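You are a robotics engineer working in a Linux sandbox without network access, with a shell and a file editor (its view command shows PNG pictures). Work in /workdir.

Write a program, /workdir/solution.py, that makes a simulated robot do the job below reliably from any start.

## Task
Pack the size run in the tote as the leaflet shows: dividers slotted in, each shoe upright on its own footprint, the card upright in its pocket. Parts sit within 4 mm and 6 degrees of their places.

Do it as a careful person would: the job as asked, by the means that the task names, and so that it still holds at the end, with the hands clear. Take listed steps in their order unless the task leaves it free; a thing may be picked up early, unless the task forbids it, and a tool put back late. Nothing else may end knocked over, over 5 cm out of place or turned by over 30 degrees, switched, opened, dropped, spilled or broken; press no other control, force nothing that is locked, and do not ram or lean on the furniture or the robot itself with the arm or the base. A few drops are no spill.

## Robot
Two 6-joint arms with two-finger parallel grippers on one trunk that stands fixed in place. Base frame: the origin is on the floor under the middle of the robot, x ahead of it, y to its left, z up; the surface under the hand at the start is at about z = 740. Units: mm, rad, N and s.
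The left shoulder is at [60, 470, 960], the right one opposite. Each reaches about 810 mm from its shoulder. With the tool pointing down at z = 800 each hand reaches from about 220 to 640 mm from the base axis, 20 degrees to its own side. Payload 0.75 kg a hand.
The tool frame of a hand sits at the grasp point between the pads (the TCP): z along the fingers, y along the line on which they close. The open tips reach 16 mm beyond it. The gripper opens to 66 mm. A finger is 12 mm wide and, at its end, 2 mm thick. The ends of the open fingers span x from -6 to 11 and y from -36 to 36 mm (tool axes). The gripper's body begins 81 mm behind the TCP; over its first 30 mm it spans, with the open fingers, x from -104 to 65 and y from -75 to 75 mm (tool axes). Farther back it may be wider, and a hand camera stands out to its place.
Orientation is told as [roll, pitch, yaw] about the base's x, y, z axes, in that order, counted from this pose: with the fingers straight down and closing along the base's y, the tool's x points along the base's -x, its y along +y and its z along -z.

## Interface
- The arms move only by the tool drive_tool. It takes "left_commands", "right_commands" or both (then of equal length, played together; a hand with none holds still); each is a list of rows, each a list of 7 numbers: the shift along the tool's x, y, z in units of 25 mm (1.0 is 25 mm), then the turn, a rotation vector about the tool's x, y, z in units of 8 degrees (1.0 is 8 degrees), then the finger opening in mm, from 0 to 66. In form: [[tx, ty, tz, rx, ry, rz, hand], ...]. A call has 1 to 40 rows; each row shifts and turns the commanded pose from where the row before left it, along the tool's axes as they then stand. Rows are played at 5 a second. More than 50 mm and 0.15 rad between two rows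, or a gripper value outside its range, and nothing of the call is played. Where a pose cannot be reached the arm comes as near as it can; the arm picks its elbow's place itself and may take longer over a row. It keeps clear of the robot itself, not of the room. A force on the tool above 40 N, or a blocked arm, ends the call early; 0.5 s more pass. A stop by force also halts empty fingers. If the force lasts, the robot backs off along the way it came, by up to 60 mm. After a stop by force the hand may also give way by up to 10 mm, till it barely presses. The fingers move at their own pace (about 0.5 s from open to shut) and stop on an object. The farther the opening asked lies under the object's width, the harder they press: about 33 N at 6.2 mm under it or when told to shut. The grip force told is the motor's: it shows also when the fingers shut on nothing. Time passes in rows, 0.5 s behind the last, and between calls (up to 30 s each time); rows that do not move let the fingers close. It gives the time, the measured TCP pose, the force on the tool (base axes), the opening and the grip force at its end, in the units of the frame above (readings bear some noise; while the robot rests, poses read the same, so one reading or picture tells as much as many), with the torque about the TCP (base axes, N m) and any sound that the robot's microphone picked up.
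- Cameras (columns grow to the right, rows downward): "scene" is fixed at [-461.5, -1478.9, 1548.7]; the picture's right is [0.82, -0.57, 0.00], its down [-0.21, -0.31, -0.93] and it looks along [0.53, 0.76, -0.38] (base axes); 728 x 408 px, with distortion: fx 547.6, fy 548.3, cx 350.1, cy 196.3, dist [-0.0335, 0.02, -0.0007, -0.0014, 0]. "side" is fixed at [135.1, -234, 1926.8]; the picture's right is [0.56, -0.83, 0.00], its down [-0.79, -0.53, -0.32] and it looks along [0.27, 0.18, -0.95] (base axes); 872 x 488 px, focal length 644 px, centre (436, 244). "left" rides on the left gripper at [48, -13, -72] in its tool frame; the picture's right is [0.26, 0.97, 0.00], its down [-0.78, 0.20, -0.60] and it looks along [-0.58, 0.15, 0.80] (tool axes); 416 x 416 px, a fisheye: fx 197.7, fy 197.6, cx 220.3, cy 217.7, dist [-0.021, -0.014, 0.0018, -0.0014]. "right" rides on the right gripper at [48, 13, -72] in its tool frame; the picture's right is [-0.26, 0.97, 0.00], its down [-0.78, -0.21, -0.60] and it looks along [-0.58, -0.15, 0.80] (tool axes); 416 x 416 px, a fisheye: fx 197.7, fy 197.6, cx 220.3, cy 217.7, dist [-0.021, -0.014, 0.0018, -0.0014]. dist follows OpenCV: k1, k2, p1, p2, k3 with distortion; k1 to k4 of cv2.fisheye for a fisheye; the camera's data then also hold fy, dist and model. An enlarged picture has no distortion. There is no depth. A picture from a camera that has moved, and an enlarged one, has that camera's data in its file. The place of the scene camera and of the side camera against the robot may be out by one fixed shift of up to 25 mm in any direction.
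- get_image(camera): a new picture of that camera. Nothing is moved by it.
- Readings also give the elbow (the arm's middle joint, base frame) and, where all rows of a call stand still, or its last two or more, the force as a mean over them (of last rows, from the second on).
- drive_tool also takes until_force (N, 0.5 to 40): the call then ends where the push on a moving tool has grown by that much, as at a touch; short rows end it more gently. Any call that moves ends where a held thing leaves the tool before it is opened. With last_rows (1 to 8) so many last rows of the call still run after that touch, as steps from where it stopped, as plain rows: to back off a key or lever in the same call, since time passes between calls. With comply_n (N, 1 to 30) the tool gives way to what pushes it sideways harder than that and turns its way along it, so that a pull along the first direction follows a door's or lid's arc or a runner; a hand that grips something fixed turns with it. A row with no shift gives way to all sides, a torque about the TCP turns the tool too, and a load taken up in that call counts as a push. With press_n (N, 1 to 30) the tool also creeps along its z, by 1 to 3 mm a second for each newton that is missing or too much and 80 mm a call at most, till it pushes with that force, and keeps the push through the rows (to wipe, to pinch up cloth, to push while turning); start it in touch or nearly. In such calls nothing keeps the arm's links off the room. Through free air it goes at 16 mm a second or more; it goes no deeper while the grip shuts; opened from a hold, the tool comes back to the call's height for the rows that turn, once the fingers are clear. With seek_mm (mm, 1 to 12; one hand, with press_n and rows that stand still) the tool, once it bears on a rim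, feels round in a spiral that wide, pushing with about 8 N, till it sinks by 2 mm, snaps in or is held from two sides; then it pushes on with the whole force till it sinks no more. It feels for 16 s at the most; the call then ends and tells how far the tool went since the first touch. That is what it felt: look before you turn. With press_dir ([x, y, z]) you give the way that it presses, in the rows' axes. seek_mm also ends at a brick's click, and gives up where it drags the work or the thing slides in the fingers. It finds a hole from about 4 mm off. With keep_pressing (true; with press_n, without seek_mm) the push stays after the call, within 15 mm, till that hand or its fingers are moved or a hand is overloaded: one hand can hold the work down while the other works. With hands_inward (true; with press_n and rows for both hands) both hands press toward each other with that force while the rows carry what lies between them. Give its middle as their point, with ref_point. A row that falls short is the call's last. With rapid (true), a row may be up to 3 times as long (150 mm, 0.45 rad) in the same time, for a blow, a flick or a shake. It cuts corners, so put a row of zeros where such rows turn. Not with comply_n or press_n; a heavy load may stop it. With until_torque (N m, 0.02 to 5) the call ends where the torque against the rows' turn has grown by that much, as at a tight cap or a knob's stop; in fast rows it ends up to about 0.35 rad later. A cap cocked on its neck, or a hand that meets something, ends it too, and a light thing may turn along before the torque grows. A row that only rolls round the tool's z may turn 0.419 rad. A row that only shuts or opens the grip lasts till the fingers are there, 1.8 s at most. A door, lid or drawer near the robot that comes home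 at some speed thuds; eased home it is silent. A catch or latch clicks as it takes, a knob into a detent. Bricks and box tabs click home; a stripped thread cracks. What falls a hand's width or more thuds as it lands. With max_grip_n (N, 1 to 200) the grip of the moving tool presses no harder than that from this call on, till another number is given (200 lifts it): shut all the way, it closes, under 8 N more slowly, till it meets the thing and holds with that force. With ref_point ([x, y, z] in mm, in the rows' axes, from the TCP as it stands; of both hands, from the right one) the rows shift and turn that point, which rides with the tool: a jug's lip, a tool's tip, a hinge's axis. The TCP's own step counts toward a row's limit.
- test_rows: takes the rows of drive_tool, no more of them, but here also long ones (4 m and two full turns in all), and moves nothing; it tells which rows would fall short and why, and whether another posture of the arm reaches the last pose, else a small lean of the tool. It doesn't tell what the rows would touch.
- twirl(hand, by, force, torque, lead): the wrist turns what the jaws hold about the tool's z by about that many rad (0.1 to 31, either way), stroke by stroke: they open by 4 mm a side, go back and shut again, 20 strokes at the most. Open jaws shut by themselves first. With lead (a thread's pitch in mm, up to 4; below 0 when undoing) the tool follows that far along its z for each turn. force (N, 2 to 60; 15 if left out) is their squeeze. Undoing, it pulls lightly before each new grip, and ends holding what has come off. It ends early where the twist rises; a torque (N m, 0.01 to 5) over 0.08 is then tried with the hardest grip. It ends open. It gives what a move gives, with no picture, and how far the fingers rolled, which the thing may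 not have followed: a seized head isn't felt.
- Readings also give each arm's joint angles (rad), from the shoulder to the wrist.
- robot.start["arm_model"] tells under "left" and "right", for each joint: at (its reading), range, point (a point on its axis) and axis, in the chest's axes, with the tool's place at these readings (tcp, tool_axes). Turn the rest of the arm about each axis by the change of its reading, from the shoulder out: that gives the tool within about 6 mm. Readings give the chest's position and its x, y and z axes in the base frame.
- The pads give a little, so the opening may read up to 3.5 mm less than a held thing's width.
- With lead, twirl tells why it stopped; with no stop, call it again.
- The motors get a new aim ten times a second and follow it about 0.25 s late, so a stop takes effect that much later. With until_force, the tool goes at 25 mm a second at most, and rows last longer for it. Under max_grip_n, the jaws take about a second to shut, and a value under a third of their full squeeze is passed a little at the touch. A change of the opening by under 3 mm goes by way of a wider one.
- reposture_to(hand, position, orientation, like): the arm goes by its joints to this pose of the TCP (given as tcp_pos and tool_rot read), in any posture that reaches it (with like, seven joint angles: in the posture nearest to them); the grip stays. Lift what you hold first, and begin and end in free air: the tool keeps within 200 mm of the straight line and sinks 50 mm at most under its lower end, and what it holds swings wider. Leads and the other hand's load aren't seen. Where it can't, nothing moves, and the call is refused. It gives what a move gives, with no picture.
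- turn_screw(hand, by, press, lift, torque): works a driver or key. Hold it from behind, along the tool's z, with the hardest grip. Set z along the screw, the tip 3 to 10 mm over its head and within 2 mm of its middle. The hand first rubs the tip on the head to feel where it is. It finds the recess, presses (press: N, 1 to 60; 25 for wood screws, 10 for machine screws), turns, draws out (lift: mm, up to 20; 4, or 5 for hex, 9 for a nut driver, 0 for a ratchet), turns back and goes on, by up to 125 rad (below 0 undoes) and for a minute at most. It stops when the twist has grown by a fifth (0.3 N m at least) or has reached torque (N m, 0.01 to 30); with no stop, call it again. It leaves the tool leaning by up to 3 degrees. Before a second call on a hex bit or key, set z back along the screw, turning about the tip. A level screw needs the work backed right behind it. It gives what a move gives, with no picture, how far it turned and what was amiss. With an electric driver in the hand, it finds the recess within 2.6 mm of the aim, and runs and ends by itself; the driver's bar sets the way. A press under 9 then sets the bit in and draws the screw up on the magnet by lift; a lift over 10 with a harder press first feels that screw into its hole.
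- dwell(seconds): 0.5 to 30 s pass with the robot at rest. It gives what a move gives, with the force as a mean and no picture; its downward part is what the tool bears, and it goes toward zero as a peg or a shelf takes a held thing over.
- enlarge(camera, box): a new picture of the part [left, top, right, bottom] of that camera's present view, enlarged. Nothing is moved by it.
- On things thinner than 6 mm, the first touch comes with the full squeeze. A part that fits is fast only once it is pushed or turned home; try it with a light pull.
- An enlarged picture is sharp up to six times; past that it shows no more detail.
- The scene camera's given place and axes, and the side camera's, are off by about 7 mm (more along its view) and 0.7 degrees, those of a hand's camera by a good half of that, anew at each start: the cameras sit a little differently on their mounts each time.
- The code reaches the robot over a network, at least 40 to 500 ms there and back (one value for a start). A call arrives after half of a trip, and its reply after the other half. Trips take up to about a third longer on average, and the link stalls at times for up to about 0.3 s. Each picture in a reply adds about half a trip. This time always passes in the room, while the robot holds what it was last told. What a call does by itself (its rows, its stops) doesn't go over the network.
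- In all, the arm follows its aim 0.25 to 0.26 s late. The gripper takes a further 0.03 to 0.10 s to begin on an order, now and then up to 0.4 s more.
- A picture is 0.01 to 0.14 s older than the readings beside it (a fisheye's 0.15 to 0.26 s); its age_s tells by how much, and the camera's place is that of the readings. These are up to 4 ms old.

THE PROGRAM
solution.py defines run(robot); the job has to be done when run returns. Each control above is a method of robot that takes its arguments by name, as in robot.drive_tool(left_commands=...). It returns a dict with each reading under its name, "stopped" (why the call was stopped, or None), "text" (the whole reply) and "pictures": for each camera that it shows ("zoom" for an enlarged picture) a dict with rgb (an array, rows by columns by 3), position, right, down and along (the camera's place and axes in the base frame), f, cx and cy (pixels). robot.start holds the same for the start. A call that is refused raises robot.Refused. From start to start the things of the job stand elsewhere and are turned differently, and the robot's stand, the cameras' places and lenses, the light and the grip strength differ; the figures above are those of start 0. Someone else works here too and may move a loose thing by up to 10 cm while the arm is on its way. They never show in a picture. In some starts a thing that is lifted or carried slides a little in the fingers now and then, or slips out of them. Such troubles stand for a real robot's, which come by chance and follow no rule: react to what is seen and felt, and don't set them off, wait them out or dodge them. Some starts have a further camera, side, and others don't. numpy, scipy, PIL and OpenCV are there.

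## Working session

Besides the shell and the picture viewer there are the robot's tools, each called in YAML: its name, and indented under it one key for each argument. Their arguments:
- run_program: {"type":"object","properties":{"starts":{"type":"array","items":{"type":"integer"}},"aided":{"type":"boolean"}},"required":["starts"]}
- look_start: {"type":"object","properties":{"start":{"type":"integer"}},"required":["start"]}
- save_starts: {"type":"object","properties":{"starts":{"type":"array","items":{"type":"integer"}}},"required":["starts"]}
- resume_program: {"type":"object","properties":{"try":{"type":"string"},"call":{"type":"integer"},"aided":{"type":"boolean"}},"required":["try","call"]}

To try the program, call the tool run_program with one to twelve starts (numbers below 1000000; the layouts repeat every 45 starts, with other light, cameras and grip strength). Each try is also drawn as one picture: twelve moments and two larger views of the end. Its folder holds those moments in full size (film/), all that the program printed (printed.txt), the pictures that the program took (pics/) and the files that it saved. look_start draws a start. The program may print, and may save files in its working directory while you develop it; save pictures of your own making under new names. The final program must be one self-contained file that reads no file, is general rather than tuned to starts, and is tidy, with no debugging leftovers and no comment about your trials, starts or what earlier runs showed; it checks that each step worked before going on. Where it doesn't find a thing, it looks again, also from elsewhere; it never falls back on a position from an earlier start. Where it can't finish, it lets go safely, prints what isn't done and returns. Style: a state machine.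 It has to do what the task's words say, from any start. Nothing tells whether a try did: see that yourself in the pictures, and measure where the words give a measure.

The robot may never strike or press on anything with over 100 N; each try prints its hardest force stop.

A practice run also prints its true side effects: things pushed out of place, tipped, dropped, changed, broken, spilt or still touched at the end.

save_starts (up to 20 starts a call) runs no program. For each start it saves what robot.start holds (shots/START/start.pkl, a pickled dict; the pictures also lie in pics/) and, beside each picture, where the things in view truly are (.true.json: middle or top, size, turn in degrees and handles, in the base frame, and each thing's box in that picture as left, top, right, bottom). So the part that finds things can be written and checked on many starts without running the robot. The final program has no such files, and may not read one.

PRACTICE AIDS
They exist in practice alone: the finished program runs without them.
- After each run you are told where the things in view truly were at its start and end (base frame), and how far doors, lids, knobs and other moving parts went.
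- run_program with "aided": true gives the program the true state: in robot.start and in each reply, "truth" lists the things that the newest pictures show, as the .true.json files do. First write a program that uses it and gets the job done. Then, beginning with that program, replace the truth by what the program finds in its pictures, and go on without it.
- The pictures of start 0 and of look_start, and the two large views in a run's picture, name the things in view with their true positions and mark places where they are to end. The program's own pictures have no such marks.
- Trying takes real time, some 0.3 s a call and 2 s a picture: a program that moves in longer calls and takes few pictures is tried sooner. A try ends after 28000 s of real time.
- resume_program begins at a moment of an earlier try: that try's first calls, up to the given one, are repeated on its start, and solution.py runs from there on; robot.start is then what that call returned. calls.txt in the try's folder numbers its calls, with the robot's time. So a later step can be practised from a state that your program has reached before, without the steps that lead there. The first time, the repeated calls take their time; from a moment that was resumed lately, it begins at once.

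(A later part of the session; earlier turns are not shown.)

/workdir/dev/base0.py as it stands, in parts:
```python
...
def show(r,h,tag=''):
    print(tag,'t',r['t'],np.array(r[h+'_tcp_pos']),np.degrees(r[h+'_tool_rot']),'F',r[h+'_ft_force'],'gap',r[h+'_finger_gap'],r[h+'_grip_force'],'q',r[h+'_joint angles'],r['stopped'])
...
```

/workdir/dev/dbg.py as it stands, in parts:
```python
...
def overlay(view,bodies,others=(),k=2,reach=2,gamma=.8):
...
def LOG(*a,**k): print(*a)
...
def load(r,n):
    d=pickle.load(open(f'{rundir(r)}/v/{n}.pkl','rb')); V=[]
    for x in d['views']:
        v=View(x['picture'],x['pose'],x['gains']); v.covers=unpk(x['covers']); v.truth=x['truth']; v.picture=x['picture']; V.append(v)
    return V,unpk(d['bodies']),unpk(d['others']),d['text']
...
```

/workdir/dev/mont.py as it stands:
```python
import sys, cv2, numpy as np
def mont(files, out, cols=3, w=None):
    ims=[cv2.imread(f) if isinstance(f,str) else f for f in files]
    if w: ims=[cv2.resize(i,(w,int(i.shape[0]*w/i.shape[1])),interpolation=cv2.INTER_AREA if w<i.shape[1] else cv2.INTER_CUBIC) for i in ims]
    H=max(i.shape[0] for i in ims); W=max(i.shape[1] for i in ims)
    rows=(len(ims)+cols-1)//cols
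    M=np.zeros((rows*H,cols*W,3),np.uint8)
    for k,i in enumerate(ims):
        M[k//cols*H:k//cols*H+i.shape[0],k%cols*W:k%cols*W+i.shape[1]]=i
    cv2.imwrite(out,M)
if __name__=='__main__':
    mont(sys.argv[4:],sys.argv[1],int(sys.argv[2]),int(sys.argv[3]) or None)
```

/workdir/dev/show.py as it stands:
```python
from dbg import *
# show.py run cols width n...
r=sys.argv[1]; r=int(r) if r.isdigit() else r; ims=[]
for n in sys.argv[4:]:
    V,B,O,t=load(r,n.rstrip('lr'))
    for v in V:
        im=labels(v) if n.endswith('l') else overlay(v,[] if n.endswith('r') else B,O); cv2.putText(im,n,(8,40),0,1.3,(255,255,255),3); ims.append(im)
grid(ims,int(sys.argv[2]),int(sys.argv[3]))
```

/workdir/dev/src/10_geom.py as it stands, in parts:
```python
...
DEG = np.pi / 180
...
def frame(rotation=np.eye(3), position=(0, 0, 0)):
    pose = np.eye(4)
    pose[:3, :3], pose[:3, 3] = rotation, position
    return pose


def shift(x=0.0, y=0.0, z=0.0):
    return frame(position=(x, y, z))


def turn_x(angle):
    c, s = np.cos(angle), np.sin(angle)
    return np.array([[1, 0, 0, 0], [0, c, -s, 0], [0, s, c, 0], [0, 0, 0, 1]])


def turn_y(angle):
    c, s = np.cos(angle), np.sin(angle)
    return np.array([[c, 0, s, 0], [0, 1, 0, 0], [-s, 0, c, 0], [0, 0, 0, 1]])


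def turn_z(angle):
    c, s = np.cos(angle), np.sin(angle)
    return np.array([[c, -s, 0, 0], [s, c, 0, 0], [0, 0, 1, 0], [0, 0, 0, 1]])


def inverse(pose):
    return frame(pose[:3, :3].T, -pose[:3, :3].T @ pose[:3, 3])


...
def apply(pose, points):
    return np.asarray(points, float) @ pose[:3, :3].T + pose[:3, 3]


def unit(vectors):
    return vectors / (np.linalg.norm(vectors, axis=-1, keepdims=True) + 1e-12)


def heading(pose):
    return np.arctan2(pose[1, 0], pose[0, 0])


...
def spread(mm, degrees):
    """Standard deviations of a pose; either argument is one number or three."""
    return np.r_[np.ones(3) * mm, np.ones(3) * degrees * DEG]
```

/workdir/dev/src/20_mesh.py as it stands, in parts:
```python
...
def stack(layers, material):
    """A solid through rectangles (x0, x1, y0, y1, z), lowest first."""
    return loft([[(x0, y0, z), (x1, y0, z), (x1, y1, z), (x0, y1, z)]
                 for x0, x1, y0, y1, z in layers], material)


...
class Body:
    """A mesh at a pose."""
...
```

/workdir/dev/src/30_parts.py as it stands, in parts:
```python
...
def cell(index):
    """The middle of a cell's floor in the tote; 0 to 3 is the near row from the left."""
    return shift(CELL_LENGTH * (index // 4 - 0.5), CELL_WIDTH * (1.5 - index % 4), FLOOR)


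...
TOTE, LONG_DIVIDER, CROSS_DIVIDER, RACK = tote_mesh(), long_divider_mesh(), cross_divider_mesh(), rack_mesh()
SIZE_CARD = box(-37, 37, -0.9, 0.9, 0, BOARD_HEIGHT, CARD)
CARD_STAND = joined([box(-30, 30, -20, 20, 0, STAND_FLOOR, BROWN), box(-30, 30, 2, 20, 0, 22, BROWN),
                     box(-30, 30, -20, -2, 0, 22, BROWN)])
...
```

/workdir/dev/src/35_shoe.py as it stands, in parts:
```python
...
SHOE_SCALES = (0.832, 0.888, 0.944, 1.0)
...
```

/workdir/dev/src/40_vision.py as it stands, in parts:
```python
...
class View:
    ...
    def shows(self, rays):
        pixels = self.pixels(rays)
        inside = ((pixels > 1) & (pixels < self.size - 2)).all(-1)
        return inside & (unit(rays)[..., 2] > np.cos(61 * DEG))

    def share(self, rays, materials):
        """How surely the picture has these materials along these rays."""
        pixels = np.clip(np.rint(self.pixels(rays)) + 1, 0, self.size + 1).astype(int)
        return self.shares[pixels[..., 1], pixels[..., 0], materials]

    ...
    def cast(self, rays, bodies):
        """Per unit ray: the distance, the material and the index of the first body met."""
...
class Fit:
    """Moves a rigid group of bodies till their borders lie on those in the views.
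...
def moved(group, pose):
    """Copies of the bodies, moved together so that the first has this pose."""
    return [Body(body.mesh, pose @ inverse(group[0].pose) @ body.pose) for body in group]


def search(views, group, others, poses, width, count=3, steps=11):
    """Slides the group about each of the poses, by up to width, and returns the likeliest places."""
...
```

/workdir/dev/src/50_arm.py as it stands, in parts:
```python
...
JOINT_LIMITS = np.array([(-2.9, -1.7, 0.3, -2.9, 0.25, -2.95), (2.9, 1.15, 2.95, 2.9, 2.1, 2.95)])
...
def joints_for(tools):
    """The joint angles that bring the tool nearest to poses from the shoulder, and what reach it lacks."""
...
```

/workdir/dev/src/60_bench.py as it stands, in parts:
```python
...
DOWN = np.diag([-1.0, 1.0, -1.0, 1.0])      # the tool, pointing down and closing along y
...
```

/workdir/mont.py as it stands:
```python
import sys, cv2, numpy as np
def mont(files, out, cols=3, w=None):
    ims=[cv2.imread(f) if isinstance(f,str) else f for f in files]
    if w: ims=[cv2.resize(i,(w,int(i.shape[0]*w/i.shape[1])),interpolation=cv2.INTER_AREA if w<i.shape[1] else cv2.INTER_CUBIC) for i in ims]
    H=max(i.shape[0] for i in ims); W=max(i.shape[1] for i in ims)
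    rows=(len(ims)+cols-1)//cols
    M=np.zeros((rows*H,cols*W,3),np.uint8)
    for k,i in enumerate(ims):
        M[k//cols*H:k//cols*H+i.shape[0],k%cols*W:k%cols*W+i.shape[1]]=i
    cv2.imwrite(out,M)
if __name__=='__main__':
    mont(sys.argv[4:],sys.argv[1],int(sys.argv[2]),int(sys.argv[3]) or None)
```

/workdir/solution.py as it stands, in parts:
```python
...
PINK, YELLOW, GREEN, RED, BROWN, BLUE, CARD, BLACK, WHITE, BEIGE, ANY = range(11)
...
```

```bash
cd /workdir
cat > dev/t7.py <<'E'
from dbg import *
import json
def grasps(sc):
    G=[];C=[];L=[]
    for (x,z,cx),p,r,f in itertools.product(((-20,49,0),(-33,46,1.2),(-45,45,3)),range(-30,61,5),(0,4,-4,8,-8,12,-12),(0,180)):
        G.append(shift(x*sc,0,z*sc)@turn_y(-p*DEG)@turn_x(r*DEG)@DOWN@turn_z(f*DEG)@shift(-3,0,-12)); C.append(cx+(p/(30 if p>0 else 18))**2+(r/7)**2+f/400); L.append((x,p,r,f))
    o=np.argsort(C); return np.array(G)[o],np.array(C)[o],[L[i] for i in o]
GG=[grasps(s) for s in SHOE_SCALES]
def ok(sign,T):
    q,l=joints_for(inverse(shift(60,470*sign,960))@T); return (l<0)&((q>JOINT_LIMITS[0])&(q<JOINT_LIMITS[1])).all(-1)
def ok2(sign,T): return ok(sign,T)&ok(sign,shift(z=70)@T)
for s in range(20):
    T=max([json.load(open(f))['things'] for f in glob.glob(f'shots/{s}/pics/*.true.json')],key=lambda T:sum(t['name'].endswith('shoe') for t in T))
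    P=[shift(*t['centre'][:2],740)@turn_z((t['yaw']+90)*DEG) for t in T if t['name'].endswith('shoe')]
    o=[t for t in T if 'tote' in t['name']][0]['centre']; out=[]
    if len(P)<8: continue
    for i in range(8):
        G,C,L=GG[i//2]; dst=shift(o[0]+3.5,o[1],740)@cell(i); own=1 if P[i][1,3]>0 else -1
        k=np.flatnonzero(ok2(own,P[i]@G)&ok2(own,dst@G)); k2=np.flatnonzero(ok2(-own,dst@G)); k3=np.flatnonzero(ok2(own,dst@G)); k4=np.flatnonzero(ok2(own,P[i]@G))
        if len(k) and C[k[0]]<.7: continue
        d=lambda k:'%.1f'%C[k[0]] if len(k) else '-'
        out.append(f"{i}: {d(k)}{L[k[0]] if len(k) else ''} pick {d(k4)} own {d(k3)} oth {d(k2)}".replace(', ',','))
    print(s,o[:2],' | '.join(out))
E
python3 dev/t7.py
```

```text
0 [491.0, -50.0] 0: 0.8(-20,20,4,0) pick 0.0 own 0.8 oth 0.0 | 2: 1.3(-20,30,-4,0) pick 0.0 own 1.3 oth 0.0 | 4: - pick 0.0 own - oth 0.7 | 5: 2.3(-20,30,8,0) pick 0.0 own 1.7 oth 2.6 | 7: - pick 0.0 own - oth 0.0Traceback (most recent call last):
  File "/workdir/dev/t7.py", line 15, in <module>
    o=[t for t in T if 'tote' in t['name']][0]['centre']; out=[]
      ~~~~~~~~~~~~~~~~~~~~~~~~~~~~~~~~~~~~~^^^
IndexError: list index out of range
```

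```bash
cd /workdir && cat >> dev/dbg.py <<'E'
import json
def layout(s):
    A=[json.load(open(f))['things'] for f in glob.glob(f'/workdir/shots/{s%45}/pics/*.true.json')]; out={}
    for n in {t['name'] for T in A for t in T}: out[n]=max([[t for t in T if t['name']==n] for T in A],key=len)
    return out
E
python3 - <<'E'
s=open('/workdir/dev/t7.py').read()
a=s.index("    T=max("); b=s.index("    P=[shift")
s=s[:a]+"    Y=layout(s); T=sum([Y.get(n,[]) for n in ('pink shoe','yellow shoe','green shoe','red shoe','grooved tote')],[])\n    if 'grooved tote' not in Y: continue\n"+s[b:]
open('/workdir/dev/t7.py','w').write(s)
E
python3 dev/t7.py
```

```text
0 [491.0, -50.0] 0: 0.8(-20,20,4,0) pick 0.0 own 0.8 oth 0.0 | 2: 1.3(-20,30,-4,0) pick 0.0 own 1.3 oth 0.0 | 4: - pick 0.0 own - oth 0.7 | 5: 2.3(-20,30,8,0) pick 0.0 own 1.7 oth 2.6 | 7: - pick 0.0 own - oth 0.0
2 [441.0, -100.0] 2: 4.3(-20,35,-12,0) pick 0.0 own 4.3 oth 0.0 | 4: 1.3(-20,30,4,0) pick 0.0 own 1.3 oth 0.7 | 7: - pick 0.0 own - oth 0.0
3 [492.0, 50.0] 0: - pick 0.0 own - oth 0.0 | 1: 1.7(-20,35,4,0) pick 0.0 own 1.7 oth 0.0 | 4: - pick 0.0 own - oth 0.0 | 5: - pick 0.0 own - oth 0.4 | 6: 2.6(-20,45,4,0) pick 0.0 own 2.6 oth 1.7 | 7: - pick 0.3 own - oth 0.7
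4 [441.0, -50.0] 2: 0.8(-20,20,-4,0) pick 0.0 own 0.8 oth 0.0 | 4: 5.2(-20,40,12,180) pick 0.0 own 5.2 oth 0.1 | 5: 1.6(-20,15,8,0) pick 0.0 own 0.7 oth 1.3 | 7: - pick 0.0 own - oth 0.0
5 [441.0, -50.0] 2: 1.0(-20,30,0,0) pick 0.0 own 0.8 oth 0.0 | 4: 5.2(-20,40,12,180) pick 0.0 own 5.2 oth 0.1 | 5: 0.8(-20,20,4,0) pick 0.0 own 0.7 oth 1.3 | 7: - pick 0.0 own - oth 0.0
7 [491.0, -100.0] 2: - pick 0.0 own - oth 0.0 | 4: 4.2(-33,45,4,180) pick 0.0 own 3.1 oth 1.3 | 7: - pick 1.1 own - oth 0.0
8 [491.0, -50.0] 0: 1.0(-20,30,0,0) pick 0.0 own 0.8 oth 0.0 | 2: 1.3(-20,30,-4,0) pick 0.0 own 1.3 oth 0.0 | 4: - pick 0.0 own - oth 0.7 | 5: - pick 0.5 own 1.7 oth 2.6 | 7: - pick 0.0 own - oth 0.0
9 [441.0, -100.0] 2: 4.3(-20,35,-12,0) pick 0.0 own 4.3 oth 0.0 | 4: 1.4(-20,35,0,0) pick 0.0 own 1.3 oth 0.7 | 7: - pick 0.0 own - oth 0.0
11 [541.0, -50.0] 0: 2.7(-20,35,8,0) pick 0.0 own 1.7 oth 0.0 | 2: 3.1(-20,40,-8,0) pick 0.0 own 3.1 oth 0.0 | 4: - pick 0.0 own - oth 1.4 | 5: - pick 0.5 own 4.5 oth 7.4 | 6: 1.0(-20,30,0,0) pick 0.0 own 1.0 oth - | 7: - pick 0.1 own - oth 0.2
13 [391.0, -150.0] 2: - pick 0.0 own - oth 0.0 | 7: - pick 0.0 own - oth 0.0
14 [391.0, -100.0] 2: 3.4(-20,20,-12,0) pick 0.0 own 3.4 oth 0.0 | 7: - pick 0.0 own - oth 0.0
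15 [491.0, -100.0] 2: - pick 0.0 own - oth 0.0 | 4: 4.2(-33,45,4,180) pick 0.0 own 3.1 oth 1.3 | 5: - pick 0.4 own 0.7 oth - | 7: - pick 0.0 own - oth 0.0
16 [491.0, -150.0] 2: - pick 0.3 own - oth 0.0 | 4: 1.4(-20,35,0,0) pick 0.0 own 1.3 oth 4.7 | 7: - pick 0.1 own - oth 0.0
17 [491.0, -100.0] 2: - pick 0.0 own - oth 0.0 | 4: 3.5(-20,40,8,180) pick 0.0 own 3.1 oth 1.3 | 5: - pick 0.5 own 0.7 oth - | 7: - pick 0.0 own - oth 0.0
18 [441.0, -150.0] 2: - pick 0.0 own - oth 0.0 | 4: 1.0(-20,30,0,0) pick 0.0 own 0.4 oth 1.7 | 7: - pick 0.0 own - oth 0.0
19 [491.0, -100.0] 2: - pick 0.0 own - oth 0.0 | 4: 3.5(-20,40,8,180) pick 0.0 own 3.1 oth 1.3 | 5: 2.0(-20,15,8,180) pick 0.5 own 0.7 oth - | 7: - pick 0.0 own - oth 0.0
```

```bash
cd /workdir && cat >> dev/src/40_vision.py <<'E'
def unexplained(views, material, known, blur):
    """Spots over the table where the material shows though no known body accounts for it, best first."""
    grid = np.stack(np.meshgrid(np.arange(-320, 330, 8.0), np.arange(-760, 730, 8.0), 30.0), -1)[:, :, 0]
    total, count = np.zeros(grid.shape[:2]), np.zeros(grid.shape[:2])
    for view in views:
        rays = unit(apply(inverse(view.pose), grid))
        open_to_view = view.shows(rays)
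        open_to_view[open_to_view] = view.cast(rays[open_to_view], view.covers)[2] < 0
        shown = open_to_view & (view.share(rays, material) > 0.5)
        shown[shown] = view.cast(rays[shown], known)[1] != material
        weight = open_to_view * (rays @ view.pose[2, :3]) ** 4
        total, count = total + shown * weight, count + weight
    score = cv2.GaussianBlur(total / (count + 0.1), (0, 0), blur / 8)
    peaks = (score == cv2.dilate(score, np.ones((9, 9)))) & (score > 0.12)
    return grid[peaks][np.argsort(-score[peaks])] * (1, 1, 0)


def best_views(views, spot, count):
    """The views that show most of the space over this spot, and most steeply."""
    def worth(view):
        rays = unit(apply(inverse(view.pose), spot + list(itertools.product((-60, 0, 60), (-60, 0, 60), [30]))))
        return (view.shows(rays) & (view.cast(rays, view.covers)[2] < 0)) @ (rays @ view.pose[2, :3]) ** 2
    return sorted(filter(worth, views), key=worth, reverse=True)[:count]


def find(views, group, known, material, attitudes):
    """Searches the table for the group, with its first body in one of these attitudes. Returns a Fit or None."""
    size = np.ptp(np.vstack([body.points for body in group]), axis=0).max()
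    for spot in unexplained(views, material, known, size / 9)[:4]:
        near = best_views(views, spot, 2)
        poses = [shift(*spot) @ turn_z(yaw * DEG) @ attitude for yaw in range(0, 360, 15) for attitude in attitudes]
        fits = []
        for pose in search(near[:1], group, known, poses, 45, 3):
            turned = [shift(*pose[:3, 3]) @ turn_z(yaw * DEG) @ frame(pose[:3, :3]) for yaw in (-5, 0, 5)]
            start = moved(group, search(near, group, known, turned, 12, 1, 7)[0])
            fits.append(Fit(near, start, known, spread((10, 10, 2), (1, 1, 6)), (6, 4, 2.5, 1.5), shift(*pose[:3, 3])))
        fit = max(fits, key=lambda fit: fit.closeness)
        LOG('find', material, spot, [(round(f.quality, 2), round(float(f.closeness), 2)) for f in fits], fit.matched, fit.pose[:3, 3], round(heading(fit.pose) / DEG, 1), views=near, bodies=moved(group, fit.pose), others=known)
        if fit.quality > 0.6 and fit.matched > 25:
            return fit
    return None


E
cat > dev/t8.py <<'E'
from dbg import *
L=[load('010_start0',n)[0][0] for n in (10,12,14)]; R=[load('010_start0',n)[0][0] for n in (38,40,42)]
known=[Body(TOTE,np.eye(4))]; ims=[]
g=[Body(RACK,np.eye(4))]+[Body(LONG_DIVIDER if i<3 else CROSS_DIVIDER,shift(0,(i-1.5)*36,6)) for i in range(4)]
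t=time.time()
for g,m in [(g,BROWN),([Body(CARD_STAND,np.eye(4)),Body(SIZE_CARD,shift(z=6))],BROWN)]+[([Body(SHOES[i],np.eye(4))],i//2) for i in range(8)]:
    f=find(L+R,g,known,m,[np.eye(4)]); print(time.time()-t)
    if f: known+=moved(g,f.pose)
grid([overlay(v,known[1:]) for v in L+R[:1]],2,800)
E
python3 dev/t8.py
```

```text
find 4 [ 32. 248.   0.] [(0.7, 0.53), (0.14, 0.09), (0.25, 0.15)] 362 [ 60.37 263.94   2.64] -0.7
1.7676358222961426
find 4 [-192.  264.    0.] [(0.72, 0.62), (0.72, 0.62), (0.68, 0.59)] 62 [-182.61  265.83    0.29] 80.2
2.2227704524993896
find 0 [ -56. -440.    0.] [(0.89, 0.71), (0.91, 0.71), (0.29, 0.22)] 162 [ -63.23 -451.35   -0.06] 54.8
2.6863460540771484
find 0 [ 168. -232.    0.] [(0.49, 0.31), (0.46, 0.3), (0.9, 0.7)] 147 [ 146.37 -229.31   -0.86] -7.1
3.194676399230957
find 1 [-104.  528.    0.] [(0.19, 0.13), (0.64, 0.47), (0.19, 0.11)] 131 [-91.83 500.94  -0.91] 105.9
3.6872825622558594
find 1 [ 144. -424.    0.] [(0.76, 0.63), (0.29, 0.19), (0.77, 0.63)] 191 [ 113.45 -422.01    0.37] -5.1
4.1780571937561035
find 2 [   8. -328.    0.] [(0.86, 0.63), (0.86, 0.64), (0.25, 0.16)] 169 [  23.08 -325.89   -0.87] 174.0
4.6977763175964355
find 2 [ -56. -224.    0.] [(0.89, 0.62), (0.88, 0.62), (0.22, 0.13)] 163 [ -75.94 -226.76   -0.56] 3.9
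5.490326166152954
find 3 [ 72. 440.   0.] [(0.87, 0.61), (0.87, 0.61), (0.86, 0.6)] 122 [ 91.93 474.13  -0.16] -107.4
6.0607216358184814
find 3 [ 144. -536.    0.] [(0.84, 0.66), (0.85, 0.66), (0.17, 0.11)] 170 [ 105.39 -530.75    0.37] -9.0
6.627566814422607
```

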